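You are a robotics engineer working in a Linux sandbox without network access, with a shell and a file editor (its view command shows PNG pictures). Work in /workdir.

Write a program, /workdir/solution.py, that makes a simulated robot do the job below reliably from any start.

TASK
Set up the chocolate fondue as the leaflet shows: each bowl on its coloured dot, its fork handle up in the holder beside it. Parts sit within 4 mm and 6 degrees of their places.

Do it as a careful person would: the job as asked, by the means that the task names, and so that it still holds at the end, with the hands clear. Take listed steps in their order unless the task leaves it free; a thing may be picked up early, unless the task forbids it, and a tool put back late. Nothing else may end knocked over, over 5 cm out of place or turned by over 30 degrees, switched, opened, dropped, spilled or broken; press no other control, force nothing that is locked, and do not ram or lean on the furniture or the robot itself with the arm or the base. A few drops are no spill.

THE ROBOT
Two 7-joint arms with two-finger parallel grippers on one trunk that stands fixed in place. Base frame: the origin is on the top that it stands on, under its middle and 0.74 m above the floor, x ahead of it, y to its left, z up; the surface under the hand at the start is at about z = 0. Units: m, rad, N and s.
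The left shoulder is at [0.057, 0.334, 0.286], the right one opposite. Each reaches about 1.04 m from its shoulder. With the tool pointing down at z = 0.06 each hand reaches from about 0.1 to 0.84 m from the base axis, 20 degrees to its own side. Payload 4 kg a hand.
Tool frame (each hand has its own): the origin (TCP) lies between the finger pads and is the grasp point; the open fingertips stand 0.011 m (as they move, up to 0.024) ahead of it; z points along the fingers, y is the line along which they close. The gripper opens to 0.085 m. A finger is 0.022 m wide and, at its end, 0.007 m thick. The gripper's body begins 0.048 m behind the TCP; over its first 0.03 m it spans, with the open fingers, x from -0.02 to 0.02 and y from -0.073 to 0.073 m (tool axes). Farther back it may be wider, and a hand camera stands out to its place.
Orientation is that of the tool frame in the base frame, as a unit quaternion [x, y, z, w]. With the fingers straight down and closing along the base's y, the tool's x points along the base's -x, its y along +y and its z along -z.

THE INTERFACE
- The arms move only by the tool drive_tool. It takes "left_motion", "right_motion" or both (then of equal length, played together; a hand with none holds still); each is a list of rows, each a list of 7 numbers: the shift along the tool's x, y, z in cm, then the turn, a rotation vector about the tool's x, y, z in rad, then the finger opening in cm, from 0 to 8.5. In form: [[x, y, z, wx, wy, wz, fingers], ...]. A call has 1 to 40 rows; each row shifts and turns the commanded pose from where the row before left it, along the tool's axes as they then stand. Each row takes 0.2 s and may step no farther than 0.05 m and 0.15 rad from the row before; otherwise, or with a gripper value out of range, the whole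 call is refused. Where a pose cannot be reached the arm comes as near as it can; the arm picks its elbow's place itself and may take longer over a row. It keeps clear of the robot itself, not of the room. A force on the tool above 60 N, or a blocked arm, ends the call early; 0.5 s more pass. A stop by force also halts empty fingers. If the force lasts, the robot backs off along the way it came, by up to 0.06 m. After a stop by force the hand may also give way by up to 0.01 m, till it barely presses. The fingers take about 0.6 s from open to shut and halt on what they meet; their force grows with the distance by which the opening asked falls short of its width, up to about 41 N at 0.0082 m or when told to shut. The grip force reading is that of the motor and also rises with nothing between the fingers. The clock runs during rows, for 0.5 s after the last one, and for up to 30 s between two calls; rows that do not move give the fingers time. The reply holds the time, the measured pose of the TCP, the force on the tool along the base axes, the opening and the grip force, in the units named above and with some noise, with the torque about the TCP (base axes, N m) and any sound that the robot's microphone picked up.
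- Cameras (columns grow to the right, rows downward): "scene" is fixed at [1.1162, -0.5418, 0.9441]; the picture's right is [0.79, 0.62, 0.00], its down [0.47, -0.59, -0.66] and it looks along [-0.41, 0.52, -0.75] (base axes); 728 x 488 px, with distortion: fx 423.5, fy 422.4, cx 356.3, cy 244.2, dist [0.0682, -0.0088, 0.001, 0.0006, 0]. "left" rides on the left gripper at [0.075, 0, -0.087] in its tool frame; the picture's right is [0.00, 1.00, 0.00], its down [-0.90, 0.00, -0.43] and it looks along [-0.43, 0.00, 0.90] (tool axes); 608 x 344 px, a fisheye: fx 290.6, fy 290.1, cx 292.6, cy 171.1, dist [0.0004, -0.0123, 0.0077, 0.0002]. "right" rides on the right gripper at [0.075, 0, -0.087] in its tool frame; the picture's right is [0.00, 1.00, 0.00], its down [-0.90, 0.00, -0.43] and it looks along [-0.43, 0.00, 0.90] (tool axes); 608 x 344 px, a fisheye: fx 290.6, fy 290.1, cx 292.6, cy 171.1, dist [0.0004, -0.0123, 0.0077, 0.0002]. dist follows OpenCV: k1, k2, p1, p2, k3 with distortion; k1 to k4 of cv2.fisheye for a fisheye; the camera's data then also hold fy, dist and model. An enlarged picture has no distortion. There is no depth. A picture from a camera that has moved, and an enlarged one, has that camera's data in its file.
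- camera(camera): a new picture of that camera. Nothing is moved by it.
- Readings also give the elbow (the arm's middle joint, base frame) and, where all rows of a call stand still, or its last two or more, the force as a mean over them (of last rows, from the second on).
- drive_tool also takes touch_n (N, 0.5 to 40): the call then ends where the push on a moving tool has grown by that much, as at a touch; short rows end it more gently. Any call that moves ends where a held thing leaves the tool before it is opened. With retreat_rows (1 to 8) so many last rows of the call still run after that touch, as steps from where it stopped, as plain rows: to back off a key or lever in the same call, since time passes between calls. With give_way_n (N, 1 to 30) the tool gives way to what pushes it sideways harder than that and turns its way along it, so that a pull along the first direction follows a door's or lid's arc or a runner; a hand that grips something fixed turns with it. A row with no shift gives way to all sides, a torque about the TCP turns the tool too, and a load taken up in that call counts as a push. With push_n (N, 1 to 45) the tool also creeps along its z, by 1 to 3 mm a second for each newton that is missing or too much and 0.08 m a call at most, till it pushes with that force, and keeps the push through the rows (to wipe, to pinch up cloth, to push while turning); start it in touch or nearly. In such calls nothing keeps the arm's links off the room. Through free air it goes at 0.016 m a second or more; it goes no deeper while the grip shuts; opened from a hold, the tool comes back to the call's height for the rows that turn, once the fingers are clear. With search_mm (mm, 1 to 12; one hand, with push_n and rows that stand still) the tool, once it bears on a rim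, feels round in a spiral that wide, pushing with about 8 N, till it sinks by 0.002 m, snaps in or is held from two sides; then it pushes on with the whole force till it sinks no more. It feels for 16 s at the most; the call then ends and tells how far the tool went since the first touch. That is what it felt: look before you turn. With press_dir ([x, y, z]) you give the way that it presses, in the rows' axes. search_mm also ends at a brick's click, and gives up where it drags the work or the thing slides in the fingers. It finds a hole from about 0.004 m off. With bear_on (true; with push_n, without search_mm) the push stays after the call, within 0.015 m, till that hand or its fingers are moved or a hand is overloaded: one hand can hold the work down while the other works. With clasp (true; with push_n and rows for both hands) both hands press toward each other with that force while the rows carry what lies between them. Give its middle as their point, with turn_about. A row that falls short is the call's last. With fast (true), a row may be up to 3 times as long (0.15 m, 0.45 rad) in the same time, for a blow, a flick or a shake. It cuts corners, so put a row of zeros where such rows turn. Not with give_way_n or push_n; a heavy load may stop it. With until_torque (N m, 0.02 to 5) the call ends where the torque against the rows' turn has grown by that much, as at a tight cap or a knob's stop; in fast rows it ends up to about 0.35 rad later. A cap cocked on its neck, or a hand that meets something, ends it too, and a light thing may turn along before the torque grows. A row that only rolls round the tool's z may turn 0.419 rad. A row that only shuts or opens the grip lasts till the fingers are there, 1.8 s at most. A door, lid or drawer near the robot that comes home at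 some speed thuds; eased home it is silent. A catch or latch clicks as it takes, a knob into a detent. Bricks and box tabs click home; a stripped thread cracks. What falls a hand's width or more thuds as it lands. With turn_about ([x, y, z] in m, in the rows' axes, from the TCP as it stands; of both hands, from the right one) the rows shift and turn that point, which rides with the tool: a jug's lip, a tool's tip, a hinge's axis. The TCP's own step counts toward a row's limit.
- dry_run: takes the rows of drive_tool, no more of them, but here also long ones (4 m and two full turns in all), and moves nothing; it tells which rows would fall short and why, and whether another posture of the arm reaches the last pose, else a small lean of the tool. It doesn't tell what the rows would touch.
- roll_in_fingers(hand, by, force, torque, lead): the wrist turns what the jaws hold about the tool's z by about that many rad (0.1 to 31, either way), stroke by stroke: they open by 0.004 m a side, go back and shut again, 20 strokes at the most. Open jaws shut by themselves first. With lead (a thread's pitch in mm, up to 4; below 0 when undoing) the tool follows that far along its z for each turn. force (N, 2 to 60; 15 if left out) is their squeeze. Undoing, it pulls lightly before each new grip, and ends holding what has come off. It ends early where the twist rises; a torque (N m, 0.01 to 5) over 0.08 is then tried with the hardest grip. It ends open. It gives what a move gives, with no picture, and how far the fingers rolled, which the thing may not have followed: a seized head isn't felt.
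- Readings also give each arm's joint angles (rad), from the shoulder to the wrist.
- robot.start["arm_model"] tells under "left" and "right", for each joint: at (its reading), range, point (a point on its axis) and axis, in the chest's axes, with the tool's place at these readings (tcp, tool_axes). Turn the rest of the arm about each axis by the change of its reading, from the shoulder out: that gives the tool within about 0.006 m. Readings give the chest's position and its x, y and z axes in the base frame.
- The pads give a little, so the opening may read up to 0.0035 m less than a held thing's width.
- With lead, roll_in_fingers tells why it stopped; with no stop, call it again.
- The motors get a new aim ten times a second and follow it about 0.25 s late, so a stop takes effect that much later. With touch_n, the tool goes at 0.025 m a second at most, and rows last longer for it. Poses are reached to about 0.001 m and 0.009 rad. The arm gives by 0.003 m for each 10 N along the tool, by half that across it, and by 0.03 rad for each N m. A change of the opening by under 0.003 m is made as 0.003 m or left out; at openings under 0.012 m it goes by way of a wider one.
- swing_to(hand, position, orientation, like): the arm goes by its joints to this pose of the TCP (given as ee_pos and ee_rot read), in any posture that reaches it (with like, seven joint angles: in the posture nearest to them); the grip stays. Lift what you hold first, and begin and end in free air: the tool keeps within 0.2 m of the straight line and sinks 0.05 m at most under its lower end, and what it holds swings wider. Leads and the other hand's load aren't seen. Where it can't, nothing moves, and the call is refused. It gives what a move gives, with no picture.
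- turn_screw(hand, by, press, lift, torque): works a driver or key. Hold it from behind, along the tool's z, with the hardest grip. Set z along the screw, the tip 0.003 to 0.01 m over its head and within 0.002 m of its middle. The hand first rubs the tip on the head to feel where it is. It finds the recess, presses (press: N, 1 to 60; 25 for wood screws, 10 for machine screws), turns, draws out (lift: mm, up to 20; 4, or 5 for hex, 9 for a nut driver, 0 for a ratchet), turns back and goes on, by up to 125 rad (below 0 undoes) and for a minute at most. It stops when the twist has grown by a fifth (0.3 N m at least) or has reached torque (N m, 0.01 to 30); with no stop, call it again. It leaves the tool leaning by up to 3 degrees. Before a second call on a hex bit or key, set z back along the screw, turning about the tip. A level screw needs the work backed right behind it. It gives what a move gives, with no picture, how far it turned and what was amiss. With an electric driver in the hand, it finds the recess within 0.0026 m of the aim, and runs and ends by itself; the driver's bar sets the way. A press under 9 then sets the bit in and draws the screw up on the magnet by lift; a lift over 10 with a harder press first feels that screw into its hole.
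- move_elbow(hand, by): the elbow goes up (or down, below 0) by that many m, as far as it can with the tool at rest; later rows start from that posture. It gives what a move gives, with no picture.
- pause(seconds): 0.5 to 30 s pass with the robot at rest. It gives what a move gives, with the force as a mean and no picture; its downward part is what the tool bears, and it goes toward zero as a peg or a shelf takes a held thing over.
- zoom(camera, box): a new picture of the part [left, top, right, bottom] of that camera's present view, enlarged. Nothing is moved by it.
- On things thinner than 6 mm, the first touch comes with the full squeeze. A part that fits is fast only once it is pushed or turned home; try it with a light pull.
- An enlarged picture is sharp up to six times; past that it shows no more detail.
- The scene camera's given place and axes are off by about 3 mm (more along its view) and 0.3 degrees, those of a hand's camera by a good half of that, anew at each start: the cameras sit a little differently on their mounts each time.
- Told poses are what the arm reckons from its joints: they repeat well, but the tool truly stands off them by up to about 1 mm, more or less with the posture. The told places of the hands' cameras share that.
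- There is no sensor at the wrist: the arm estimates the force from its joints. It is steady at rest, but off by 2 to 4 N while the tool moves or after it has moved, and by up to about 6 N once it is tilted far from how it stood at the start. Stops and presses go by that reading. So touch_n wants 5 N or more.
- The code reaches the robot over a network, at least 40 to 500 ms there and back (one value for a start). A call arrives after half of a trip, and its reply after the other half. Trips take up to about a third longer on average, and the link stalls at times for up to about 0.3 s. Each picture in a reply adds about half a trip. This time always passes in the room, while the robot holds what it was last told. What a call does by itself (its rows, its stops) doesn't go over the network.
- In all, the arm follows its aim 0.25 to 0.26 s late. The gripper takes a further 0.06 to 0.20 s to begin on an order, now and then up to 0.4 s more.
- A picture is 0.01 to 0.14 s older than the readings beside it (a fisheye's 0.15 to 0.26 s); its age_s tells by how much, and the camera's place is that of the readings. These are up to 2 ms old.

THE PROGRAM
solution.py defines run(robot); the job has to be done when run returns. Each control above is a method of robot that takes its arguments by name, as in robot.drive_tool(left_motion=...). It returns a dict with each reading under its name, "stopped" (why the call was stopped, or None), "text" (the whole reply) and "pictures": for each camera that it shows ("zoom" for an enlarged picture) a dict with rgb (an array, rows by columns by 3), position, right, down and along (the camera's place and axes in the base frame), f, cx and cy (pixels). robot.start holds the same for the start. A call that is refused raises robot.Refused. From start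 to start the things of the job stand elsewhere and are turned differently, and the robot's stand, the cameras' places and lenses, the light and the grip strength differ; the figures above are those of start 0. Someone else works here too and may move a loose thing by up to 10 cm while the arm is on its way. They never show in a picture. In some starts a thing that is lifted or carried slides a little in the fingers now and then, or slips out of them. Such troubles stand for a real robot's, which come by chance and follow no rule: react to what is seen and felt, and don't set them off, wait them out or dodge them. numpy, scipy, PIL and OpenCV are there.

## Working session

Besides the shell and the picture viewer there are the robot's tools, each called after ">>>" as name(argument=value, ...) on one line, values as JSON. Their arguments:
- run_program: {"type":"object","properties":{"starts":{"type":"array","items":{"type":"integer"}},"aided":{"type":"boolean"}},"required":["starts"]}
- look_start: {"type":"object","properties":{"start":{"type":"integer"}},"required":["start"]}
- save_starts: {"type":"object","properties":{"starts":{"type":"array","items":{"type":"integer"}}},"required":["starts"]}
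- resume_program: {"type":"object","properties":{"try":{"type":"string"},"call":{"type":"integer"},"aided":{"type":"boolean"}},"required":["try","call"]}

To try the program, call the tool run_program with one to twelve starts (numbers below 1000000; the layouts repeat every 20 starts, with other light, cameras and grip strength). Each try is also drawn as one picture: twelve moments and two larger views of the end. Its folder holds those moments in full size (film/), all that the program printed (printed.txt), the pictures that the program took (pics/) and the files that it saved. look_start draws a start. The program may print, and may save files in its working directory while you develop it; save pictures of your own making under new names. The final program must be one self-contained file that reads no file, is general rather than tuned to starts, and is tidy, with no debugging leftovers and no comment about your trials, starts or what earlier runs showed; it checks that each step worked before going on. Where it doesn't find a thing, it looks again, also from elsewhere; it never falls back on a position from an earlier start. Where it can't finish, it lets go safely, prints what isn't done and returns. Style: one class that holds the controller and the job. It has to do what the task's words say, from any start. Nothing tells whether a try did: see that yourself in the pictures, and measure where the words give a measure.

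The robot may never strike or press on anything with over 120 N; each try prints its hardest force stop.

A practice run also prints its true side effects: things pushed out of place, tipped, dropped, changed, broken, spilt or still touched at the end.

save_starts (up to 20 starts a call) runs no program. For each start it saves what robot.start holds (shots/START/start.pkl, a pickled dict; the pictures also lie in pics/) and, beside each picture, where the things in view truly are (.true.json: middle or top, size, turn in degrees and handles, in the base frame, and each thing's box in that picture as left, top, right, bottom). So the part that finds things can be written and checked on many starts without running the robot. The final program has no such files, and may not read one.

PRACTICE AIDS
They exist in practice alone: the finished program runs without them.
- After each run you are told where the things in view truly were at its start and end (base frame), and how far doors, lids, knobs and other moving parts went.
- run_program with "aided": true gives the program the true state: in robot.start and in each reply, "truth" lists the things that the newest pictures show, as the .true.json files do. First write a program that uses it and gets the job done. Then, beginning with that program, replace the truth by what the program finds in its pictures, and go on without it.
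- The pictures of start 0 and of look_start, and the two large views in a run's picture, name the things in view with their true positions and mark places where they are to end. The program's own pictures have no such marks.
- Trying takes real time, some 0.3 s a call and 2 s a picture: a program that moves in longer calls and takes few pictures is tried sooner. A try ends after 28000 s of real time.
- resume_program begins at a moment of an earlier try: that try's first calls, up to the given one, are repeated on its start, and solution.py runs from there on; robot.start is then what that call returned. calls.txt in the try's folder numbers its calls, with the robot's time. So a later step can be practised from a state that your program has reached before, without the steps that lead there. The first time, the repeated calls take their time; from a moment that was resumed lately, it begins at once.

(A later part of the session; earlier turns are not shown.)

```bash
cd /workdir; cat src/a_shapes.py; cat src/d_parts.py
```

```text
"""Set up the chocolate fondue in the leaflet's order: tealight, legs, ring, pot, bowls, forks.

Every thing is found by fitting its outline to the edges in a picture. The hand cameras are
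calibrated on the board first. Each part is looked at before it is gripped, measured again in the
fingers above its place, lowered by touch, and checked after it is let go.
Poses are 4 x 4 matrices; lengths are in metres, except in the shape tables, which use millimetres.
"""
import itertools

import cv2
import numpy as np
from scipy.spatial import cKDTree
from scipy.spatial.transform import Rotation

MM = 0.001
HANDS = ("left", "right")
SIDE = {"left": 1.0, "right": -1.0}
OTHER = {"left": "right", "right": "left"}


# ---------------------------------------------------------------- rigid motions

def rigid(shift=(0, 0, 0), turn=(0, 0, 0)):
    """Pose(s) from a shift and a rotation vector."""
    shift, turn = np.broadcast_arrays(np.asarray(shift, float), np.asarray(turn, float))
    pose = np.zeros(shift.shape[:-1] + (4, 4))
    axes = Rotation.from_rotvec(turn.reshape(-1, 3).copy()).as_matrix()
    pose[..., :3, :3] = axes.reshape(shift.shape + (3,))
    pose[..., :3, 3] = shift
    pose[..., 3, 3] = 1
    return pose


def axes_pose(origin, axes):
    """The pose with this origin and these x, y and z axes."""
    return rigid(origin, Rotation.from_matrix(np.transpose(axes)).as_rotvec())


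def about(axis, angle):
    """Turn(s) about axis 0, 1 or 2."""
    return rigid(turn=np.multiply.outer(angle, np.eye(3)[axis]))


def along(axis, length):
    """Shift(s) along axis 0, 1 or 2."""
    return rigid(np.multiply.outer(length, np.eye(3)[axis]))


def invert(pose):
    back = np.zeros_like(pose)
    back[..., :3, :3] = np.swapaxes(pose[..., :3, :3], -1, -2)
    back[..., :3, 3] = -np.einsum("...ji,...j->...i", pose[..., :3, :3], pose[..., :3, 3])
    back[..., 3, 3] = 1
    return back


def apply(pose, points):
    return points @ np.swapaxes(pose[..., :3, :3], -1, -2) + pose[..., None, :3, 3]


def turn_of(pose):
    vectors = Rotation.from_matrix(pose[..., :3, :3].reshape(-1, 3, 3)).as_rotvec()
    return vectors.reshape(pose.shape[:-2] + (3,))


def squared(pose):
    """A pose rid of the rounding errors that would otherwise grow with each refit."""
    return rigid(pose[..., :3, 3], turn_of(pose))


def length(vectors):
    return np.sqrt((vectors * vectors).sum(-1))


def heading(direction):
    """A direction laid flat, with length 1."""
    flat = direction * [1, 1, 0]
    return flat / (length(flat)[..., None] + 1e-12)


def apart(a, b):
    """Distance and angle between poses."""
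    return length(a[..., :3, 3] - b[..., :3, 3]), length(turn_of(invert(a) @ b))


def refined(path):
    """A path of poses with each step cut in three."""
    steps = invert(path[:-1]) @ path[1:]
    third = rigid(steps[:, :3, 3] / 3, turn_of(steps) / 3)
    between = np.stack([path[:-1], path[:-1] @ third, path[:-1] @ third @ third], 1)
    return np.concatenate([between.reshape(-1, 4, 4), path[-1:]])


def wrap(angle):
    return (angle + np.pi) % (2 * np.pi) - np.pi


def pointing(origin, direction):
    """A pose at an origin with its z along a direction."""
    return rigid(origin, lean_of(direction, 1.0))


def lean_of(direction, sign=-1.0):
    """The shortest turn from the vertical (down or up, by the sign) to a direction."""
    side = np.cross([0, 0, sign], direction)
    return side / (length(side) + 1e-12) * np.arctan2(length(side), sign * direction[2])


def cheapest(costs, most):
    """The flat indices of the lowest costs that aren't endless."""
    return np.argsort(costs, None)[:min(most, np.isfinite(costs).sum())]


def full_turn(count):
    return np.arange(count) * 2 * np.pi / count


DOWN = about(1, np.pi)


# ---------------------------------------------------------------- shapes
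# A shape has its z along its axis and its origin in the middle of its foot. It consists of
#   edges:  rows of point, direction and the normals of the two faces that meet there,
#   walls:  rows of x, y, z, radius and side, for the outline of round walls,
#   spots:  rows of colour, points and weight: where a colour shows (or, below 0, does not),
#   tubes:  x, y, inner and outer radius, lower and upper z; and boxes: middle and half sizes.

def circle(r, z, count, x=0.0, y=0.0):
    angles = full_turn(count) + 0.05
    return np.stack([x + r * np.cos(angles), y + r * np.sin(angles), np.full(count, float(z))], 1)


def rim(r, z, count, x=0.0, y=0.0, face=1, wall=1):
    """A round edge between a face (1 up, -1 down, 0 hidden) and a wall (1 outer, -1 inner, 0 hidden)."""
    out = circle(1, 0, count)
    return np.hstack([circle(r, z, count, x, y) * MM, np.cross([0, 0, 1], out),
                      np.tile([0, 0, face], (count, 1)), wall * out])


def border(half_x, half_y, z, count, x=0.0, y=0.0):
    """The four upper edges of a box."""
    rows = []
    for out, side in ((np.array([1, 0, 0]), np.array([0, 1, 0])), (np.array([0, 1, 0]), np.array([1, 0, 0]))):
        for sign in (-1, 1):
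            for share in np.linspace(-0.88, 0.88, count):
                point = (sign * out + share * side) * [half_x, half_y, 0] + [x, y, z]
                rows.append([*point * MM, *side, 0, 0, 1, 0, 0, 0])
    return np.array(rows)


def wall(r, low, high, count, x=0.0, y=0.0):
    return np.array([[x * MM, y * MM, z * MM, r * MM, side]
                     for z in np.linspace(low, high, count) for side in (-1, 1)])


def rod(low, high, count, x=0.0, y=0.0):
    return np.array([[x, y, z] for z in np.linspace(low, high, count)])


def make_solid(tubes=(), boxes=()):
    tubes, boxes = (np.array(rows, float).reshape(-1, 6) * MM for rows in (tubes, boxes))
    x, y, _, r, low, high = tubes.T
    corners = np.vstack([boxes[:, :3] - boxes[:, 3:], boxes[:, :3] + boxes[:, 3:],
                         np.stack([x - r, y - r, low], 1), np.stack([x + r, y + r, high], 1)])
    return dict(tubes=tubes, boxes=boxes, low=corners.min(0), high=corners.max(0))


def make_shape(edges, spots, walls=(), tubes=(), boxes=(), middle=0.0, round_=False):
    return dict(make_solid(tubes, boxes), edges=np.vstack(edges), walls=np.vstack([np.zeros((0, 5)), *walls]),
                spots=[(colour, np.array(points) * MM, weight) for colour, points, weight in spots],
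                middle=middle * MM, round=round_)


BOARD_TOP = 18
DOTS = {"green": (-40, -112), "red": (40, -112), "yellow": (-40, 112), "blue": (40, 112)}
HOLDERS = {colour: (76 * np.sign(x), 70 * np.sign(y)) for colour, (x, y) in DOTS.items()}
SOCKETS = [(55.4 * np.cos(a), 55.4 * np.sin(a)) for a in full_turn(3) + np.pi]
LEG_CUPS = [(77.5, y) for y in (12, 59, 106)]

BOARD = make_shape(
    edges=[rim(23, 24, 24), rim(20.2, 22.5, 16, wall=0), border(94.75, 149.75, 15.5, 8)]
    + [rim(r, z, 20, *at, wall=0) for at in DOTS.values() for r, z in ((12, 18), (26, 23))]
    + [rim(r, z, 14, *at, wall=0) for at in SOCKETS for r, z in ((9.5, 34), (6.4, 32.5))]
    + [rim(r, z, 14, *at, wall=0) for at in HOLDERS.values() for r, z in ((8, 63), (4.9, 61.4))],
    walls=[wall(7.9, 28, 56, 4, *at) for at in HOLDERS.values()],
    spots=[(colour, circle(6, 18, 3, *at), 0.25) for colour, at in DOTS.items()],
    tubes=[(0, 0, 19.5, 23, 0, 24)] + [(*at, 22.5, 26, 0, 23) for at in DOTS.values()]
    + [(*at, 6.4, 9.5, 0, 34) for at in SOCKETS] + [(*at, 5, 8, 0, 63) for at in HOLDERS.values()],
    boxes=[(0, 0, 9, 95, 150, 9)], middle=18)


def tray_shape(edges, tubes=(), boxes=()):
    rims = [(s * 110, 0, 7, 2.5, 135, 8) for s in (-1, 1)] + [(0, s * 132.5, 7, 112.5, 2.5, 8) for s in (-1, 1)]
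    floor = [(x, y, 5) for x in (-95, -30, 30, 95) for y in (-120, -40, 40, 120)]
    around = [(x, y, 0) for x in (-130, 130) for y in (-100, 0, 100)]
    return make_shape(edges=[border(112.5, 135, 12, 12), border(108.5, 131, 14, 12), *edges], tubes=tubes,
                      spots=[("wood", floor, 1), ("wood", around, -0.5)],
                      boxes=[(0, 0, 0, 112.5, 135, 5), *rims, *boxes], middle=13)


POT_TRAY = tray_shape([rim(10, 25, 10, *at) for at in LEG_CUPS], tubes=[(*at, 6.8, 10, 0, 25) for at in LEG_CUPS])
FORK_TRAY = tray_shape([border(3.75, 56, z, 10, x, -65)[:20] for x, z in ((-28.5, 21), (55.7, 17))],
                       boxes=[(x, -65, 12, 3.75, 56, 12) for x in (-28.5, 55.7)])

# The leaflet is its printed face, with its z out of the paper; it leans back from its lower edge.
LEAFLET = make_shape(
    edges=[border(152.5, 210, 0, 16), border(35.5, 54.5, 0, 5, 105.5, 101)],
    spots=[("brown", [(78, 100, 0), (105, 65, 0), (105, 135, 0), (-67, -150, 0), (-55, -70, 0), (-55, -30, 0)], 1),
           ("brown", [(20, 150, 0), (105, -170, 0), (105, 0, 0), (105, 185, 0), (-130, 100, 0)], -1)],
    boxes=[(0, 0, -3, 155, 215, 5)])
LEAFLET_REST = about(1, np.radians(60.5)) @ along(0, -0.1525)

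TEALIGHT = make_shape(
    edges=[rim(18.1, 14.1, 40, wall=0), rim(19.2, 14.1, 40), rim(19, 0, 16, face=-1)],
    spots=[("pink", circle(13, 14, 8), 1), ("pink", circle(26, 14, 8), -0.7)],
    tubes=[(0, 0, 0, 19, 0, 15)], middle=10, round_=True)

LEG = make_shape(
    edges=[rim(6, 74.8, 20), rim(4, 85.6, 14), rim(6, 1, 24, face=-1)],
    walls=[wall(6, 4, 73, 24), wall(4, 78, 85, 4)],
    spots=[("black", rod(25, 68, 7), 1), ("black", rod(82, 86, 2), -0.2),
           ("black", np.vstack([circle(16, z, 4) for z in (40, 60)]), -0.6)],
    tubes=[(0, 0, 0, 6, 0, 75), (0, 0, 0, 4, 75, 87)], middle=50, round_=True)
LEG_REVERSED = along(2, 75 * MM) @ about(1, np.pi)
LEG_PROPPED = along(2, 19 * MM) @ about(1, 1.0)  # leaning on a holder, from the board or from a socket
LEG_PIN = dict(spots=[("any", rod(79, 83, 2) * MM, -0.15)])  # bare steel, which tells a lying leg's ends apart

RING = make_shape(
    edges=[rim(48.5, 9, 48), rim(42.5, 9, 48, wall=0), rim(48.5, 0, 36, face=0), rim(42.5, 0, 36, face=0, wall=-1)]
    + [rim(7.85, 9, 18, *at) for at in SOCKETS] + [rim(4.85, 8, 10, *at, wall=0) for at in SOCKETS],
    spots=[("black", circle(45.3, 7, 12), 0.7), ("black", circle(33, 7, 6), -0.7),
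           ("black", np.vstack([circle(5.5, 7, 3, *at) for at in SOCKETS]), 0.3)],
    tubes=[(0, 0, 42.3, 48.3, 0, 9)] + [(*at, 4.6, 7.7, 0, 9) for at in SOCKETS], middle=7)

POT = make_shape(
    edges=[rim(46.85, 60.4, 56), rim(42.8, 60.4, 56, wall=0), rim(46.9, 28.4, 32, face=-1)],
    walls=[wall(46.9, 32, 57, 5)],
    spots=[("cream", circle(45, 61, 10), 0.6), ("cream", circle(36, 52, 6), 0.4)],
    tubes=[(0, 0, 43, 47, 28, 61), (0, 0, 0, 41, 0, 30)], middle=50, round_=True)


def bowl_shape(colour):
    return make_shape(
        edges=[rim(27.8, 34.4, 48), rim(24.8, 34.4, 48, wall=0), rim(26.9, 11.9, 28, face=-1)],
        walls=[wall(27.6, 18, 32, 4)],
        spots=[(colour, circle(26, 34, 10), 1), (colour, circle(40, 30, 8), -0.5)],
        tubes=[(0, 0, 0, 28, 0, 35)], middle=28, round_=True)


def fork_shape(colour):
    return make_shape(
        edges=[rim(4, 97.6, 20, face=-1), rim(4.4, 170.4, 20)],
        walls=[wall(6, 104, 166, 16), wall(1.7, 33, 93, 18)],
        spots=[(colour, rod(100, 167, 8), 1), (colour, np.vstack([rod(84, 90, 2), rod(178, 184, 2)]), -0.5),
               (colour, np.vstack([circle(15, z, 4) for z in (115, 150)]), -0.4)],
        tubes=[(0, 0, 0, 6, 96, 171), (0, 0, 0, 1.8, 30, 96), (0, 0, 0, 3.7, 0, 31)], middle=130, round_=True)


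# ---------------------------------------------------------------- the parts and their places

def grip(height, ahead, lean=0.0, offset=0.0, bearing=0.0, flip=0.0):
    """A tool pose in a part's axes; the pads touch at a height and offset, so many mm ahead of the TCP."""
    touch = about(2, bearing) @ rigid([0, offset * MM, height * MM]) @ about(2, flip)
    return touch @ DOWN @ about(1, lean) @ along(2, -ahead * MM)


def lying_grip(height, past, lean, width, **more):
    """A grip on a lying part, with the fingertips so many mm below its axis."""
    slant = abs(np.pi / 2 - abs(lean))
    return grip(height, fingertip(width * MM) / MM - (past - 11 * np.sin(slant)) / np.cos(slant), lean, **more)


def make_part(shape, place, depth, width, opening, grips, squeeze=0, turns=24, needs=()):
    """A part with its place on the board, how deep it goes in there, and its grips, each with a cost."""
    return dict(shape=shape, place=rigid(np.multiply(place, MM)), depth=depth * MM, width=width * MM,
                opening=opening * MM, squeeze=squeeze * MM, turns=about(2, full_turn(turns)), needs=needs,
                grips=np.array([pose for pose, _ in grips]), costs=np.array([cost for _, cost in grips]),
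                balls=tube_balls(shape["tubes"]))


def make_parts():
    """The parts in the leaflet's order."""
    slants, flips = (-1.5, -1.15, -0.8, 0.8, 1.15, 1.5), (0, np.pi)
    parts = {"tealight": make_part(
        TEALIGHT, (0, 0, BOARD_TOP), 6, 37.5, 52, squeeze=32, grips=[(grip(12, 18.5), 0)]
        + [(grip(12, 20, lean), 1) for lean in (-0.17, 0.17)] + [(lying_grip(13, 4, lean, 38), 4) for lean in slants])}
    legs = ["leg 1", "leg 2", "leg 3"]
    for name, at in zip(legs, SOCKETS):
        parts[name] = make_part(
            LEG, (*at, BOARD_TOP), 16, 12, 21, grips=[(grip(62, 11, lean), 3 * abs(lean)) for lean in (0, -0.17, 0.17, -0.35)]
            + [(lying_grip(height, past, lean, 12), cost + abs(lean - 0.8) + (height > 70))
               for height in (73, 66, 59, 52, 45, 38, 29, 20, 11, 3) for past, cost in ((4, 4), (1.5, 5.5)) for lean in slants])
    parts["ring"] = make_part(
        RING, (0, 0, 93), 12, 7.3, 26, turns=3, needs=legs, grips=[
            (grip(5, 20.5, lean, 44.6, np.radians(bearing - 90), flip), 6 * abs(lean) + abs(bearing) / 50)
            for bearing in (-22.5, -7.5, 7.5, 22.5) for flip in flips for lean in (0, -0.1, 0.1)])
    parts["pot"] = make_part(
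        POT, (0, 0, 74), 28, 9, 28, needs=["ring"],
        grips=[(grip(50, 12, lean, 44, 0, flip), 8 * abs(lean)) for flip in flips for lean in (0, -0.17, 0.17)]
        + [(lying_grip(54, 10, lean, 9, offset=44, flip=flip), 4) for lean in slants for flip in flips])
    for colour, at in DOTS.items():
        parts[colour + " bowl"] = make_part(
            bowl_shape(colour), (*at, BOARD_TOP), 5, 56, 68, squeeze=49,
            grips=[(grip(24, 9, lean), 2 * abs(lean)) for lean in (0, -0.17, 0.17, -0.35)]
            + [(lying_grip(24, 9, lean, 56), 4) for lean in slants])
    for colour, at in HOLDERS.items():
        parts[colour + " fork"] = make_part(
            fork_shape(colour), (*at, BOARD_TOP), 45, 11.7, 18, turns=48,
            grips=[(lying_grip(height, 5.5, np.pi / 2 - slant, 12), 2 * abs(slant - 0.07) + 3 * (abs(slant) > 0.2) + (161 - height) / 40)
                   for height in (161, 140, 120) for slant in (-0.7, -0.3, -0.12, 0, 0.12, 0.3, 0.5, 0.85)])
    return parts


PARTS = make_parts()
FORKS = [colour + " fork" for colour in HOLDERS]
SHAPES = {"board": BOARD, "leaflet": LEAFLET, "pot tray": POT_TRAY, "fork tray": FORK_TRAY,
          **{name: part["shape"] for name, part in PARTS.items()}}
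KITS = {"right": ["pot tray", *list(PARTS)[:6]], "left": ["fork tray", *list(PARTS)[6:]]}

# A fork has play in its holder. Left alone, it leans by 7 degrees toward a flat side of its head, with its
# foot against the opposite wall. Eased over to that wall, it stays upright.
FORK_FACING = -0.26      # the flat side's heading, from that of the fingers that took the fork from its rests
FORK_LEANING = 17 * MM   # how far the handle stands from the holder's axis when it leans
FORK_UPRIGHT = 3.2 * MM  # and how far to the other side it is eased


def fork_moves(goals, foot):
    """From tool poses that hold a fork upright: where it is let go leaning, and where the push begins and ends."""
    ahead = heading(goals[..., :3, 2])
    leaning = rigid(foot + 1.5 * MM * ahead, 0.087 * np.cross(ahead, [0, 0, 1])) @ rigid(-foot) @ goals
    square = rigid(foot, [0, 0, FORK_FACING]) @ rigid(-foot) @ goals
    square[..., 2, 3] = foot[2] + 155 * MM
    facing = heading(square[..., :3, 2])
    return leaning, *(rigid((shift - 11.5 * MM) * facing) @ square for shift in (-FORK_LEANING - 7 * MM, FORK_UPRIGHT))


# Room that is kept free. The trays and the board stand in a row; its axes are the board's, with x away from the robot.
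# Other people's things lie at the table's ends. All of the room behind the board is shunned until the leaflet is seen.
TALLEST = 272
TABLE = make_solid(boxes=[(0, 0, -200, 2000, 2000, 200)])
TABLE_ENDS = make_solid(boxes=[box for side in (-1, 1) for box in (
    (0, side * 850, 0, 600, 300, 70), (-340, side * 830, 0, 260, 300, TALLEST))])
BACKDROP = make_solid(boxes=[(-0.57 * back, 0, -20 - back, 155, 330, 20) for back in (0, 40, 80)])
POLE = make_solid([(0, 0, 0, 25, 0, 1000), (0, 0, 0, 70, 0, 140)])
```

```bash
cd /workdir; cat src/b_vision.py; cat scratch/rp.py; cat scratch/t2.py; cat build.py
```

```text
# ---------------------------------------------------------------- pictures

EDGE_BINS = 10
EDGE_ANGLE_WEIGHT = 3.0
# Hue (degrees), its width, and the least strength of each colour, in log ratios to the grey table.
HUES = {"red": (3, 15, 0.55), "pink": (25, 16, 0.25), "green": (-143, 30, 0.25), "blue": (125, 30, 0.25),
        "yellow": (-82, 12, 0.7), "wood": (-58, 16, 0.3), "brown": (-40, 16, 0.2), "cream": (-58, 35, 0.06)}


def pixels(view, points):
    """Where points, given in the camera's axes, show in its picture."""
    x, y, z = points[..., 0], points[..., 1], np.maximum(points[..., 2], 0.005)
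    k = view.get("dist")
    if view.get("model") == "fisheye":
        r = np.hypot(x, y) + 1e-12
        t = np.arctan2(r, z)
        scale = t * np.polyval([*k[::-1], 1], t * t) / r
        u, v = x * scale, y * scale
    else:
        u, v = x / z, y / z
        if k is not None:
            r2 = np.minimum(u * u + v * v, 2.0)
            scale = 1 + r2 * (k[0] + r2 * (k[1] + r2 * k[4]))
            u, v = (u * scale + 2 * k[2] * u * v + k[3] * (r2 + 2 * u * u),
                    v * scale + 2 * k[3] * u * v + k[2] * (r2 + 2 * v * v))
    return np.stack([view["cx"] + view["f"] * u, view["cy"] + view.get("fy", view["f"]) * v], -1)


def told_pose(picture):
    return axes_pose(picture["position"], [picture["right"], picture["down"], picture["along"]])


def colour_ratios(rgb):
    smooth = cv2.GaussianBlur(rgb.astype(np.float32), (0, 0), 1.0) + 4
    return np.log(smooth[..., 0] / smooth[..., 1]), np.log(smooth[..., 2] / smooth[..., 1]), smooth.mean(-1)


def colour_cast(rgb):
    red, blue, light = colour_ratios(rgb)
    grey = (abs(red) < 0.2) & (abs(blue) < 0.25) & (light > 70) & (light < 235)
    return (np.median(red[grey]), np.median(blue[grey])) if grey.mean() > 0.03 else (0.04, -0.07)


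def likeness(view, colour):
    """For each pixel, how much it looks like the colour, from 0 to 1."""
    maps = view["maps"]
    if "ratios" not in maps:
        maps["ratios"] = colour_ratios(view["rgb"])
    if colour not in maps:
        red, blue, light = maps["ratios"]
        red, blue = red - view["cast"][0], blue - view["cast"][1]
        strength = np.hypot(red, blue)
        usual = np.median(light[view["free"]])
        if colour == "black":
            like = np.clip((0.95 - light / usual) / 0.4, 0, 1) * np.clip((0.5 - strength) / 0.25, 0, 1)
        elif colour == "any":
            like = np.clip((strength - 0.17) / 0.15, 0, 1)
        else:
            hue, width, least = HUES[colour]
            off = (np.degrees(np.arctan2(blue, red)) - hue + 180) % 360 - 180
            like = np.exp(-0.5 * (off / width) ** 4) * np.clip(2.5 * strength / least - 1.5, 0, 1)
            if colour == "cream":
                like *= np.clip((0.55 - strength) / 0.2, 0, 1) * np.clip(2.5 * light / usual - 1.5, 0, 1)
        maps[colour] = like.astype(np.float32)
    return maps[colour]


def edge_key(places, angles):
    return np.concatenate([places, EDGE_ANGLE_WEIGHT * np.stack([np.cos(2 * angles), np.sin(2 * angles)], -1)], -1)


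def edges_of(view):
    """The picture's edges: a search tree of their places and directions, and distance maps by direction."""
    maps = view["maps"]
    if "edges" not in maps:
        smooth = cv2.GaussianBlur(view["rgb"].astype(np.float32), (0, 0), view["blur"])
        gx, gy = cv2.Scharr(smooth, -1, 1, 0) / 32, cv2.Scharr(smooth, -1, 0, 1) / 32
        xx, xy, yy = (gx * gx).sum(-1), (gx * gy).sum(-1), (gy * gy).sum(-1)
        size = np.sqrt(np.hypot(xx - yy, 2 * xy))
        angle = 0.5 * np.arctan2(2 * xy, xx - yy)
        least = np.maximum(0.016 * (smooth.mean(-1) + 25), 2.6 * np.median(size))
        rows, cols = np.indices(size.shape, dtype=np.float32)
        ahead, behind = (cv2.remap(size, cols + s * np.cos(angle), rows + s * np.sin(angle), cv2.INTER_LINEAR,
                                   borderMode=cv2.BORDER_REPLICATE) for s in (1, -1))
        crest = (size > ahead) & (size >= behind) & (size > least) & view["free"]
        _, labels, stats, _ = cv2.connectedComponentsWithStats(crest.astype(np.uint8))
        crest &= stats[labels, cv2.CC_STAT_AREA] >= 7
        crest[0, 0] = True
        nudge = 0.5 * (ahead - behind)[crest] / np.maximum((2 * size - ahead - behind)[crest], 1e-6)
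        found = angle[crest]
        places = np.stack([cols[crest] + nudge * np.cos(found), rows[crest] + nudge * np.sin(found)], 1)
        distances = []
        for middle in np.arange(EDGE_BINS) * np.pi / EDGE_BINS:
            alike = crest & (abs(np.cos(angle - middle)) > np.cos(0.36))
            distances.append(cv2.distanceTransform((~alike).astype(np.uint8), cv2.DIST_L2, 3))
        maps["edges"] = cKDTree(edge_key(places, found)), np.array(distances)
    return maps["edges"]


def cells(view, places):
    """Row and column of picture places, and whether they are in the picture and not behind the own hand."""
    height, width = view["free"].shape
    cols, rows = np.rint(np.clip(places, -5, 5000)).astype(int).T
    inside = (cols > 1) & (cols < width - 2) & (rows > 1) & (rows < height - 2)
    rows, cols = (rows * inside).T, (cols * inside).T
    return rows, cols, inside.T & view["free"][rows, cols]


def outline(shape, view, relative):
    """The outline of a shape at poses in the camera's axes.

    Gives its points, their places, normal directions and metres per pixel, and which face the camera.
    """
    eye = invert(relative)[:, None, :3, 3]
    edges, walls = shape["edges"], shape["walls"]
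    sight = eye - edges[:, :3]
    facing = np.maximum((sight * edges[:, 6:9]).sum(-1), (sight * edges[:, 9:]).sum(-1)) > 0
    off = eye[..., :2] - walls[:, :2]
    share = walls[:, 3] / np.maximum(length(off), 1e-6)
    bearing = np.arctan2(off[..., 1], off[..., 0]) + walls[:, 4] * np.arccos(np.minimum(share, 1))
    sides = walls[:, :3] + walls[:, 3:4] * np.stack([np.cos(bearing), np.sin(bearing), 0 * bearing], -1)
    points = np.concatenate([np.broadcast_to(edges[:, :3], sight.shape), sides], 1)
    ways = np.vstack([edges[:, 3:6], np.tile([0, 0, 1.0], (len(walls), 1))])
    seen = apply(relative, points)
    places = pixels(view, seen)
    way = pixels(view, apply(relative, points + 0.3 * MM * ways)) - places
    angles = np.arctan2(way[..., 0], -way[..., 1])
    return points, places, angles, np.maximum(seen[..., 2], 0.02) / view["f"], np.hstack([facing, share < 0.9])


def paint_score(shape, view, poses):
    """How well the colours in the picture agree with the shape at each pose."""
    relative = invert(view["pose"]) @ poses
    score = 0.0
    for colour, points, weight in shape["spots"]:
        rows, cols, visible = cells(view, pixels(view, apply(relative, points)))
        shown = np.maximum(visible.sum(1), 0.5 * len(points))
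        score = score + weight * (likeness(view, colour)[rows, cols] * visible).sum(1) / shown
    return score


def edge_score(shape, view, poses, slack=0.0):
    """The share of the shape's outline in view that lies on edges of the picture, and the share in view."""
    _, places, angles, scale, facing = outline(shape, view, invert(view["pose"]) @ poses)
    rows, cols, visible = cells(view, places)
    visible &= facing & view.get("in_sight", True)
    bins = np.rint(angles * EDGE_BINS / np.pi).astype(int) % EDGE_BINS
    off = edges_of(view)[1][bins, rows, cols] / np.maximum(max(slack, 0.3 * MM) / scale, 1.5)
    count = visible.sum(1)
    on_edge = (np.exp(-0.5 * off * off) * visible).sum(1)
    return on_edge / np.maximum(count, 0.3 * facing.sum(1) + 1), count / (facing.sum(1) + 1)


def moved(base, pivot, change):
    return pivot @ rigid(change[..., :3], change[..., 3:6]) @ invert(pivot) @ base


def settle(shape, views, base, pivot, change, spread, reach):
    """Draw the shape onto the nearest edges, from several starts at once.

    A change is a shift and a turn in the pivot's axes; six more numbers move the camera on its
    mount. The spread tells how large each of them is expected to be, with 0 for those that are fixed.
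    """
    free = np.flatnonzero(spread)
    probes = np.vstack([np.zeros(len(spread)), 1e-5 * np.eye(len(spread))[free]])
    change = change.copy()
    for gate in np.r_[np.geomspace(max(reach, 0.4 * MM), 0.3 * MM, 8), [0.3 * MM] * 3]:
        trials = change + probes[:, None]
        poses = moved(base, pivot, trials)
        mount = rigid(trials[..., 6:9], trials[..., 9:]) if len(spread) > 6 else np.eye(4)
        matrix = np.tile(np.diag(spread[free] ** -2.0), (len(change), 1, 1))
        pull = -change[:, free] / spread[free] ** 2
        for view in views:
            relative = invert(view["pose"] @ mount) @ poses
            points, places, angles, scale, facing = outline(shape, view, relative[0])
            tree = edges_of(view)[0]
            nearest = tree.data[tree.query(edge_key(np.clip(places, -999, 4999), angles))[1]]
            normal = np.stack([np.cos(angles), np.sin(angles)], -1) * scale[..., None]
            off = ((nearest[..., :2] - places) * normal).sum(-1)
            width = np.maximum(gate, 1.1 * scale)
            alike = length(nearest[..., 2:] - edge_key(places, angles)[..., 2:]) < EDGE_ANGLE_WEIGHT
            near = length(nearest[..., :2] - places) * scale < 2.5 * width
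            visible = cells(view, places)[2] & facing & view.get("in_sight", True)
            weight = (visible & alike & near) / (1 + (2 * off / width) ** 2) ** 2
            weight = weight / (0.5 * width) ** 2 * 20 / len(points[0])
            slope = ((pixels(view, apply(relative[1:], points)) - places) * normal).sum(-1) / 1e-5
            matrix += np.einsum("ikp,kp,jkp->kij", slope, weight, slope)
            pull += np.einsum("ikp,kp->ki", slope, weight * off)
        change[:, free] += np.linalg.solve(matrix, pull[..., None])[..., 0]
    return change


def rate(shape, views, poses, slack=0.0):
    """Edge agreement and colour agreement of poses over several pictures, and the share in view in each."""
    edge, shown = np.array([edge_score(shape, view, poses, slack) for view in views]).transpose(1, 0, 2)
    paint = np.array([paint_score(shape, view, poses) for view in views])
    weight = (shown + 1e-3) / (shown + 1e-3).sum(0)
    return (edge * weight).sum(0), (paint * weight).sum(0), shown.T


def middle_of(shape, pose):
    return pose[..., :3, 3] + shape["middle"] * pose[..., :3, 2]


def leeway(shape, pose, level, height, tilt, heading):
    """The spread of a resting thing's pose in its own axes."""
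    upward = pose[2, :3] ** 2
    turns = (tilt + (heading - tilt) * upward) * [1, 1, not shape["round"]]
    return np.r_[level + (height - level) * upward, turns]


def fit(shape, views, guess, spread, pivot=None):
    """The pose near a guess that agrees best with the pictures: a coarse round, then a fine one about the best."""
    spread, guess = np.asarray(spread, float), squared(guess)
    pivot = guess @ along(2, shape["middle"]) if pivot is None else squared(pivot)
    random, best = np.random.default_rng(0), np.zeros(6)
    for size in (spread, np.minimum(spread, [0.002] * 3 + [0.04] * 3)):
        reach = max(0.3 * size[:3].max(), 0.015 * size[3:].max(), 0.7 * MM)
        tries = 4000 if reach > 2 * MM else 600
        changes = random.normal(size=(tries, 6)) * size * np.where(np.arange(tries) < tries / 3, 0.35, 1)[:, None]
        changes = best + changes
        edge, paint, _ = rate(shape, views, moved(guess, pivot, changes), 0.6 * reach)
        starts = np.vstack([best, changes[np.argsort(-edge - 0.4 * paint)[:13]]])
        changes = np.vstack([best, settle(shape, views, guess, pivot, starts, spread, reach)])
        edge, paint, shown = rate(shape, views, moved(guess, pivot, changes))
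        score = edge + 0.4 * paint - 0.003 * ((changes / np.maximum(spread, 1e-9)) ** 2).sum(1)
        top = 1 + np.argmax(score[1:])
        best = changes[top]
    return dict(pose=moved(guess, pivot, best), edge=edge[top], paint=paint[top], score=score[top],
                shown=shown[top].max(), sides=(shown[top] > 0.25).sum())


def is_seen(find):
    return find["edge"] > 0.55 and find["paint"] > 0.3 and find["shown"] > 0.3


def scan(shape, view, rest, turns, point, half=0.22):
    """Search around a point for a shape in a resting pose, turned any of some ways; likely poses, best first."""
    step = float(np.clip(0.06 * (shape["high"] - shape["low"])[:2].min(), 4 * MM, 10 * MM))
    ticks = np.arange(-half, half + step / 2, step)
    grid = np.stack(np.meshgrid(point[0] + ticks, point[1] + ticks, [0.0]), -1).reshape(-1, 3)
    centre = middle_of(shape, rest)
    rest = rigid([-centre[0], -centre[1], 0]) @ rest
    grid = grid[cells(view, pixels(view, apply(invert(view["pose"]), grid + [0, 0, centre[2]])))[2]]
    pool, paints = [], []
    for turned in about(2, turns) @ rest:
        poses = np.tile(turned, (len(grid), 1, 1))
        poses[:, :3, 3] += grid
        paint = paint_score(shape, view, poses)
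        keep = np.argsort(-paint)[:3000 // len(turns) + 40]
        pool.append(poses[keep[paint[keep] > 0.15]])
        paints.append(paint[keep[paint[keep] > 0.15]])
    pool, paints = np.concatenate(pool), np.concatenate(paints)
    if not len(pool):
        return []
    pool = pool[np.argsort(-edge_score(shape, view, pool, 0.6 * step)[0] - 0.6 * paints)]
    starts = distinct(shape, pool[:600], 1.9 * step, 40)
    pivots = rigid(middle_of(shape, starts))
    spread = np.array([0.01, 0.01, 0.002, 0.003, 0.003, 0.1])
    poses = moved(starts, pivots, settle(shape, [view], starts, pivots, np.zeros((len(starts), 6)), spread, step))
    edge, paint, _ = rate(shape, [view], poses)
    order = np.argsort(-edge - 0.4 * paint)
    order = order[(edge[order] > 0.3) & (paint[order] > 0.15)]
    return distinct(shape, poses[order], 0.02, 4, any_turn=True)


def distinct(shape, poses, gap, most, any_turn=False):
    """The first poses of a ranking that differ from all before them."""
    kept = []
    while len(poses) and len(kept) < most:
        kept.append(poses[0])
        far = length(middle_of(shape, poses) - middle_of(shape, poses[0])) > gap
        poses = poses[far | ((apart(poses, poses[0])[1] > 0.3) & (not any_turn))]
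    return np.array(kept)


def fit_mount(views, boards):
    """The board's pose and the camera's error on its mount, from the board's pose in each of several pictures."""
    rows = [np.c_[np.eye(3), -view["pose"][:3, :3]] for view in views] + [np.eye(6)[2:3], 0.1 * np.eye(6)[3:]]
    values = [board[:3, 3] for board in boards] + [[0.0], np.zeros(3)]
    centre, shift = np.linalg.lstsq(np.vstack(rows), np.concatenate(values), rcond=None)[0].reshape(2, 3)
    level = rigid([*centre[:2], 0], [0, 0, np.arctan2(*np.mean(boards, 0)[1::-1, 0])])
    spread = np.array([0.003, 0.003, 0.0005, 0.002, 0.002, 0.01] + [0.002] * 3 + [0.004] * 3)
    change = settle(BOARD, views, level, level, np.r_[np.zeros(6), shift, np.zeros(3)][None], spread, 0.0015)[0]
    return moved(level, level, change), rigid(change[6:9], change[9:])
"""replay of clean runs from their pictures"""
from vt import *
import json
class Rp:
    def __init__(s,run,layout,board,calib=(23,25,27)):
        s.d=d=f'/workdir/runs/{run}/'
        calls=[int(l.split()[0]) for l in open(d+'calls.txt') if l.split()[3] in('zoom','camera')]
        files=sorted([f for f in glob.glob(d+'pics/*.png') if '/000_' not in f],key=lambda f:int(f.split('/')[-1].split('_')[0])); s.M=dict(zip(calls,files))
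        class R: start=pickle.load(open(f'/workdir/shots/{layout}/start.pkl','rb'))
        s.j=j=Fondue(R); s.cast=colour_cast(cv2.imread(d+'pics/000_right.png')[...,::-1]); s.fix=np.eye(4); j.pose['board']=board
        V=[s.view(c) for c in calib]; F=[j.measure('board',[v],board,[.005,.005,.004,.005,.005,.02]) for v in V]
        j.pose['board'],s.fix=fit_mount(V,[f['pose'] for f in F]); s.board=j.pose['board']
    def view(s,c):
        p=json.load(open(s.M[c][:-3]+'json')); p['rgb']=np.ascontiguousarray(cv2.imread(s.M[c])[...,::-1])
        v=dict(p,hand='right',pose=told_pose(p)@s.fix,cast=s.cast,maps={},blur=1.0 if 'zoom' in s.M[c] else .7); v['free']=hand_mask(v,.085,s.j.told_mount['right']@s.fix); return v
if __name__=='__main__':
    r=Rp('037_start515',15,rigid([.58,-.01,0])); j=r.j; B=r.board; print(np.round(B[:3,3]*1000,1),np.degrees(turn_of(B)))
    for n in list(PARTS)[:10]+['red fork','green fork']: j.pose[n]=j.place_of(n)[0]
    H=np.array([[.076,.07,.063]]); ims=[]
    for pair in [(377,379),(400,402),(421,423),(430,432),(439,441),(493,495)]:
        V=[r.view(c) for c in pair]
        f=j.measure('board',V,j.pose['board'],np.array([.002,.002,.001,.002,.002,.008]))
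        print(pair,'e%.2f s%.2f'%(f['edge'],f['shown']),np.round(1000*(apply(f['pose'],H)-apply(B,H)),1),np.round(np.degrees(turn_of(f['pose']@invert(B))),2))
        if f['shown']>.2: j.move_board(f['pose'])
        if pair[0] in(421,430): ims+=[draw(v,[(BOARD,j.pose['board'])],False,.75) for v in V]
    sheet(ims,'a.png',4)
from rp import *
r=Rp('037_start515',15,rigid([.58,-.01,0])); j=r.j; B=rigid([.58,-.01,0]); B2=rigid([.543,.001,0],[0,0,np.radians(15)]); j.pose={'board':B}
T={int(l.split()[0]):float(l.split()[1]) for l in open(r.d+'calls.txt')}
for c in r.M:
    if 2020<T[c]<2235:
        v=r.view(c); e=[edge_score(BOARD,v,b[None],.002) for b in (B,B2)]; tool=v['pose']@invert(j.told_mount['right'])
        print(c,int(T[c]),'old %.2f new %.2f shown %.1f'%(e[0][0][0],e[1][0][0],e[0][1][0]),np.round(tool[:3,3],2),np.round(tool[:3,2],1),np.round(tool[:3,0],1))
import sys
src=''.join(open(f'/workdir/src/{n}.py').read() for n in ['a_shapes','b_vision','c_body','d_parts','e_job'])
if len(sys.argv)>1: src+='\n\n'+open('/workdir/scratch/dev.py').read()+'\n'+'\n'.join(sys.argv[2:])+'\n'
open('/workdir/solution.py','w').write(src)
```

```bash
cd /workdir/scratch; sed -i 's/2020<T\[c\]<2235/1500<T[c]<2040/' t2.py; OMP_NUM_THREADS=1 python3 t2.py; cat ../runs/037_start515/printed.txt
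```

```text
687 1510 old 0.49 new 0.15 shown 0.9 [ 0.67 -0.03  0.22] [ 0.2  0.1 -1. ] [0.8 0.6 0.2]
689 1515 old 0.34 new 0.13 shown 0.6 [0.64 0.01 0.21] [ 0.3 -0.1 -1. ] [-0.9  0.3 -0.3]
691 1522 old 0.41 new 0.14 shown 1.0 [ 0.54 -0.01  0.22] [-0.  0. -1.] [-0.8  0.6  0. ]
693 1525 old 0.44 new 0.13 shown 1.0 [0.53 0.05 0.21] [ 0.1 -0.3 -1. ] [-0.2  0.9 -0.3]
697 1538 old 0.41 new 0.19 shown 0.7 [0.69 0.26 0.21] [ 0.1 -0.3 -1. ] [-0.2  0.9 -0.3]
699 1541 old 0.46 new 0.10 shown 0.4 [0.68 0.17 0.22] [ 0.1  0.2 -1. ] [0.5 0.9 0.2]
701 1548 old 0.51 new 0.10 shown 0.4 [0.53 0.17 0.22] [ 0.1  0.2 -1. ] [0.5 0.9 0.2]
703 1551 old 0.46 new 0.13 shown 0.8 [0.6  0.24 0.21] [-0.2 -0.2 -1. ] [ 0.7  0.6 -0.3]
707 1563 old 0.52 new 0.23 shown 0.3 [ 0.69 -0.26  0.22] [ 0.   0.2 -1. ] [0.2 1.  0.2]
709 1567 old 0.08 new 0.00 shown 0.1 [ 0.66 -0.17  0.21] [ 0.2 -0.3 -1. ] [-0.5  0.8 -0.3]
711 1571 old 0.51 new 0.18 shown 0.3 [ 0.51 -0.17  0.21] [ 0.2 -0.3 -1. ] [-0.5  0.8 -0.3]
713 1574 old 0.39 new 0.18 shown 0.3 [ 0.55 -0.26  0.22] [-0.   0.2 -1. ] [-0.2  1.   0.2]
717 1582 old 0.54 new 0.25 shown 0.4 [0.62 0.38 0.2 ] [ 0.4  0.1 -0.9] [0.8 0.3 0.4]
719 1587 old 0.36 new 0.28 shown 0.6 [0.69 0.47 0.21] [ 0.1 -0.3 -1. ] [-0.2  0.9 -0.3]
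721 1591 old 0.22 new 0.09 shown 0.1 [0.55 0.41 0.22] [ 0. -0. -1.] [-0.2  1.  -0. ]
723 1596 old 0.03 new 0.13 shown 0.0 [0.55 0.4  0.22] [-0. -0. -1.] [ 0.8 -0.6 -0. ]
726 1603 old 0.00 new 0.00 shown 0.0 [ 0.69 -0.43  0.22] [ 0. -0. -1.] [-0.2  1.  -0. ]
728 1608 old 0.10 new 0.07 shown 0.1 [ 0.7  -0.44  0.22] [-0.  0. -1.] [ 0.8 -0.6 -0. ]
730 1612 old 0.46 new 0.25 shown 0.9 [ 0.55 -0.43  0.22] [-0. -0. -1.] [ 0.9 -0.3 -0. ]
732 1616 old 0.00 new 0.00 shown 0.0 [ 0.58 -0.38  0.21] [-0.1 -0.3 -1. ] [ 0.5  0.8 -0.3]
736 1625 old 0.46 new 0.12 shown 1.0 [0.58 0.09 0.21] [ 0.3 -0.3 -0.9] [ 0.7 -0.6  0.4]
738 1630 old 0.43 new 0.14 shown 1.0 [0.65 0.11 0.21] [-0.  -0.3 -1. ] [ 0.2  0.9 -0.3]
742 1643 old 0.38 new 0.14 shown 0.9 [ 0.65 -0.08  0.2 ] [ 0.2  0.4 -0.9] [0.5 0.8 0.4]
744 1648 old 0.35 new 0.12 shown 0.6 [0.64 0.01 0.21] [ 0.3 -0.1 -1. ] [-0.9  0.3 -0.3]
746 1655 old 0.39 new 0.15 shown 1.0 [ 0.54 -0.01  0.22] [ 0.  0. -1.] [-0.8  0.6 -0. ]
748 1658 old 0.44 new 0.12 shown 1.0 [0.53 0.05 0.21] [ 0.1 -0.3 -1. ] [-0.2  0.9 -0.3]
752 1670 old 0.45 new 0.18 shown 0.7 [0.69 0.26 0.21] [ 0.1 -0.3 -1. ] [-0.2  0.9 -0.3]
754 1674 old 0.53 new 0.11 shown 0.4 [0.68 0.17 0.22] [ 0.1  0.2 -1. ] [0.5 0.9 0.2]
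756 1681 old 0.51 new 0.09 shown 0.4 [0.53 0.17 0.22] [ 0.1  0.2 -1. ] [0.5 0.9 0.2]
758 1684 old 0.44 new 0.14 shown 0.8 [0.6  0.24 0.21] [-0.2 -0.2 -1. ] [ 0.7  0.6 -0.3]
761 1694 old 0.51 new 0.24 shown 0.3 [ 0.69 -0.26  0.22] [ 0.   0.2 -1. ] [0.2 1.  0.2]
763 1698 old 0.08 new 0.00 shown 0.1 [ 0.66 -0.17  0.21] [ 0.2 -0.3 -1. ] [-0.5  0.8 -0.3]
765 1702 old 0.50 new 0.21 shown 0.3 [ 0.51 -0.17  0.21] [ 0.2 -0.3 -1. ] [-0.5  0.8 -0.3]
767 1705 old 0.43 new 0.21 shown 0.3 [ 0.55 -0.26  0.22] [-0.   0.2 -1. ] [-0.2  1.   0.2]
771 1714 old 0.55 new 0.27 shown 0.4 [0.62 0.38 0.21] [ 0.4  0.1 -0.9] [0.8 0.3 0.4]
773 1719 old 0.36 new 0.29 shown 0.6 [0.69 0.47 0.21] [ 0.1 -0.3 -1. ] [-0.2  0.9 -0.3]
775 1723 old 0.23 new 0.08 shown 0.2 [0.55 0.41 0.22] [ 0. -0. -1.] [-0.2  1.  -0. ]
777 1728 old 0.03 new 0.10 shown 0.0 [0.55 0.4  0.22] [-0. -0. -1.] [ 0.8 -0.6 -0. ]
780 1735 old 0.00 new 0.00 shown 0.0 [ 0.69 -0.43  0.22] [ 0.  0. -1.] [-0.2  1.   0. ]
782 1741 old 0.10 new 0.05 shown 0.0 [ 0.7  -0.44  0.22] [ 0. -0. -1.] [ 0.8 -0.6  0. ]
784 1745 old 0.45 new 0.13 shown 0.3 [ 0.55 -0.44  0.22] [-0. -0. -1.] [ 0.8 -0.6 -0. ]
786 1749 old 0.03 new 0.02 shown 0.0 [ 0.6  -0.39  0.21] [-0.2 -0.2 -1. ] [ 0.7  0.6 -0.3]
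790 1758 old 0.50 new 0.19 shown 0.6 [0.62 0.09 0.24] [-0.1 -0.3 -1. ] [-0.2 -0.9  0.3]
799 1777 old 0.51 new 0.19 shown 0.5 [0.62 0.03 0.31] [ 0.2  0.2 -1. ] [-0.7 -0.6 -0.3]
801 1782 old 0.47 new 0.20 shown 0.7 [0.58 0.19 0.24] [ 0.4 -0.7 -0.5] [ 0.3 -0.5  0.8]
803 1789 old 0.35 new 0.16 shown 0.4 [0.56 0.06 0.29] [ 0.6 -0.  -0.8] [-0.8  0.  -0.6]
805 1794 old 0.34 new 0.17 shown 0.7 [0.6  0.02 0.21] [ 0.2  0.2 -1. ] [-0.7 -0.6 -0.3]
807 1797 old 0.51 new 0.13 shown 0.6 [0.66 0.09 0.22] [-0.  -0.2 -1. ] [-0.2 -1.   0.2]
810 1809 old 0.51 new 0.17 shown 0.9 [ 0.67 -0.03  0.22] [ 0.2  0.1 -1. ] [0.8 0.6 0.2]
812 1816 old 0.40 new 0.15 shown 0.7 [ 0.65 -0.06  0.21] [ 0.2  0.2 -1. ] [-0.7 -0.6 -0.3]
814 1823 old 0.37 new 0.16 shown 1.0 [ 0.52 -0.07  0.21] [ 0.1  0.3 -1. ] [-0.5 -0.8 -0.3]
817 1833 old 0.42 new 0.14 shown 1.0 [ 0.54 -0.01  0.22] [-0.  0. -1.] [-0.8  0.6  0. ]
820 1844 old 0.51 new 0.12 shown 0.3 [0.69 0.23 0.22] [ 0.  -0.2 -1. ] [ 0.2 -1.   0.2]
822 1847 old 0.09 new 0.01 shown 0.1 [0.66 0.14 0.21] [ 0.1  0.3 -1. ] [-0.5 -0.8 -0.3]
824 1854 old 0.16 new 0.35 shown 0.3 [0.51 0.14 0.21] [ 0.1  0.3 -1. ] [-0.5 -0.8 -0.3]
826 1858 old 0.13 new 0.40 shown 0.2 [0.58 0.14 0.21] [-0.2  0.3 -1. ] [ 0.5 -0.8 -0.3]
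829 1869 old 0.24 new 0.45 shown 0.3 [ 0.69 -0.25  0.22] [ 0.   0.2 -1. ] [0.2 1.  0.2]
831 1872 old 0.06 new 0.02 shown 0.1 [ 0.66 -0.17  0.21] [ 0.2 -0.3 -1. ] [-0.5  0.8 -0.3]
833 1877 old 0.14 new 0.28 shown 0.3 [ 0.51 -0.17  0.21] [ 0.1 -0.3 -1. ] [-0.5  0.8 -0.3]
835 1880 old 0.18 new 0.37 shown 0.2 [ 0.58 -0.17  0.21] [-0.1 -0.3 -1. ] [ 0.5  0.8 -0.3]
839 1890 old 0.06 new 0.19 shown 0.0 [0.7  0.4  0.22] [-0.  0. -1.] [ 0.5 -0.9 -0. ]
841 1893 old 0.00 new 0.00 shown 0.0 [0.66 0.35 0.21] [ 0.1  0.3 -1. ] [-0.5 -0.8 -0.3]
843 1898 old 0.00 new 0.00 shown 0.0 [0.51 0.35 0.21] [ 0.1  0.3 -1. ] [-0.5 -0.8 -0.3]
845 1901 old 0.00 new 0.00 shown 0.0 [0.58 0.35 0.21] [-0.2  0.3 -1. ] [ 0.5 -0.8 -0.3]
849 1910 old 0.05 new 0.07 shown 0.0 [ 0.7  -0.43  0.22] [ 0. -0. -1.] [ 0.5  0.9 -0. ]
851 1913 old 0.00 new 0.00 shown 0.0 [ 0.66 -0.38  0.21] [ 0.2 -0.3 -1. ] [-0.5  0.8 -0.3]
853 1917 old 0.00 new 0.00 shown 0.0 [ 0.51 -0.38  0.21] [ 0.2 -0.2 -1. ] [-0.5  0.8 -0.3]
855 1921 old 0.00 new 0.00 shown 0.0 [ 0.58 -0.38  0.21] [-0.1 -0.3 -1. ] [ 0.5  0.8 -0.3]
859 1930 old 0.10 new 0.27 shown 0.9 [0.62 0.13 0.21] [ 0.2 -0.4 -0.9] [ 0.5 -0.8  0.4]
861 1934 old 0.10 new 0.25 shown 0.7 [0.6  0.02 0.21] [ 0.2  0.2 -1. ] [-0.7 -0.6 -0.3]
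865 1948 old 0.16 new 0.32 shown 0.9 [ 0.66 -0.08  0.2 ] [ 0.2  0.4 -0.9] [0.5 0.8 0.4]
867 1950 old 0.13 new 0.32 shown 0.9 [ 0.68 -0.04  0.22] [ 0.1  0.2 -1. ] [0.5 0.8 0.2]
869 1961 old 0.18 new 0.32 shown 1.0 [ 0.54 -0.01  0.22] [ 0.  0. -1.] [-0.8  0.6 -0. ]
871 1964 old 0.12 new 0.32 shown 1.0 [0.53 0.05 0.21] [ 0.1 -0.3 -1. ] [-0.2  0.9 -0.3]
875 1977 old 0.16 new 0.26 shown 0.3 [0.69 0.23 0.22] [ 0.  -0.2 -1. ] [ 0.2 -1.   0.2]
877 1981 old 0.03 new 0.04 shown 0.1 [0.66 0.14 0.21] [ 0.1  0.3 -1. ] [-0.5 -0.8 -0.3]
879 1988 old 0.18 new 0.55 shown 0.3 [0.51 0.14 0.21] [ 0.1  0.3 -1. ] [-0.5 -0.8 -0.3]
881 1992 old 0.10 new 0.49 shown 0.2 [0.54 0.23 0.22] [ 0.  -0.2 -1. ] [ 0.2 -1.   0.2]
885 2004 old 0.22 new 0.52 shown 0.3 [ 0.69 -0.26  0.22] [ 0.   0.2 -1. ] [0.2 1.  0.2]
887 2008 old 0.04 new 0.03 shown 0.1 [ 0.66 -0.17  0.21] [ 0.2 -0.3 -1. ] [-0.5  0.8 -0.3]
889 2012 old 0.14 new 0.48 shown 0.3 [ 0.51 -0.17  0.21] [ 0.2 -0.3 -1. ] [-0.5  0.8 -0.3]
891 2015 old 0.18 new 0.29 shown 0.3 [ 0.55 -0.26  0.22] [-0.   0.2 -1. ] [-0.2  1.   0.2]
895 2026 old 0.00 new 0.00 shown 0.0 [0.7  0.4  0.22] [-0.  0. -1.] [-0.2 -1.  -0. ]
897 2031 old 0.05 new 0.13 shown 0.1 [0.7  0.41 0.22] [ 0. -0. -1.] [0.8 0.6 0. ]
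899 2036 old 0.22 new 0.48 shown 0.9 [0.55 0.41 0.22] [-0. -0. -1.] [ 1. -0. -0.]
red fork: the red fork doesn't stand in its place
red fork: the red fork doesn't stand in its place
red fork: the red fork doesn't stand in its place
red fork: the red fork doesn't stand in its place
green fork: the green fork doesn't stand in its place
blue fork: the blue fork doesn't go into its place
blue fork: the blue fork is nowhere to be seen
blue fork: the blue fork is nowhere to be seen
blue fork: the blue fork is nowhere to be seen
blue fork: the blue fork doesn't stand in its place
blue fork: the blue fork is nowhere to be seen
blue fork: the blue fork is nowhere to be seen
blue fork: the blue fork is nowhere to be seen
blue fork: the left arm was held up on its way (None)
blue fork: the left arm was held up on its way (None)
yellow fork: the yellow fork doesn't stand in its place
green fork: the green fork doesn't stand in its place
red fork: the red fork doesn't stand in its place
red fork: the red fork doesn't stand in its place
blue fork: the blue fork doesn't stand in its place
The fondue is set up.
```

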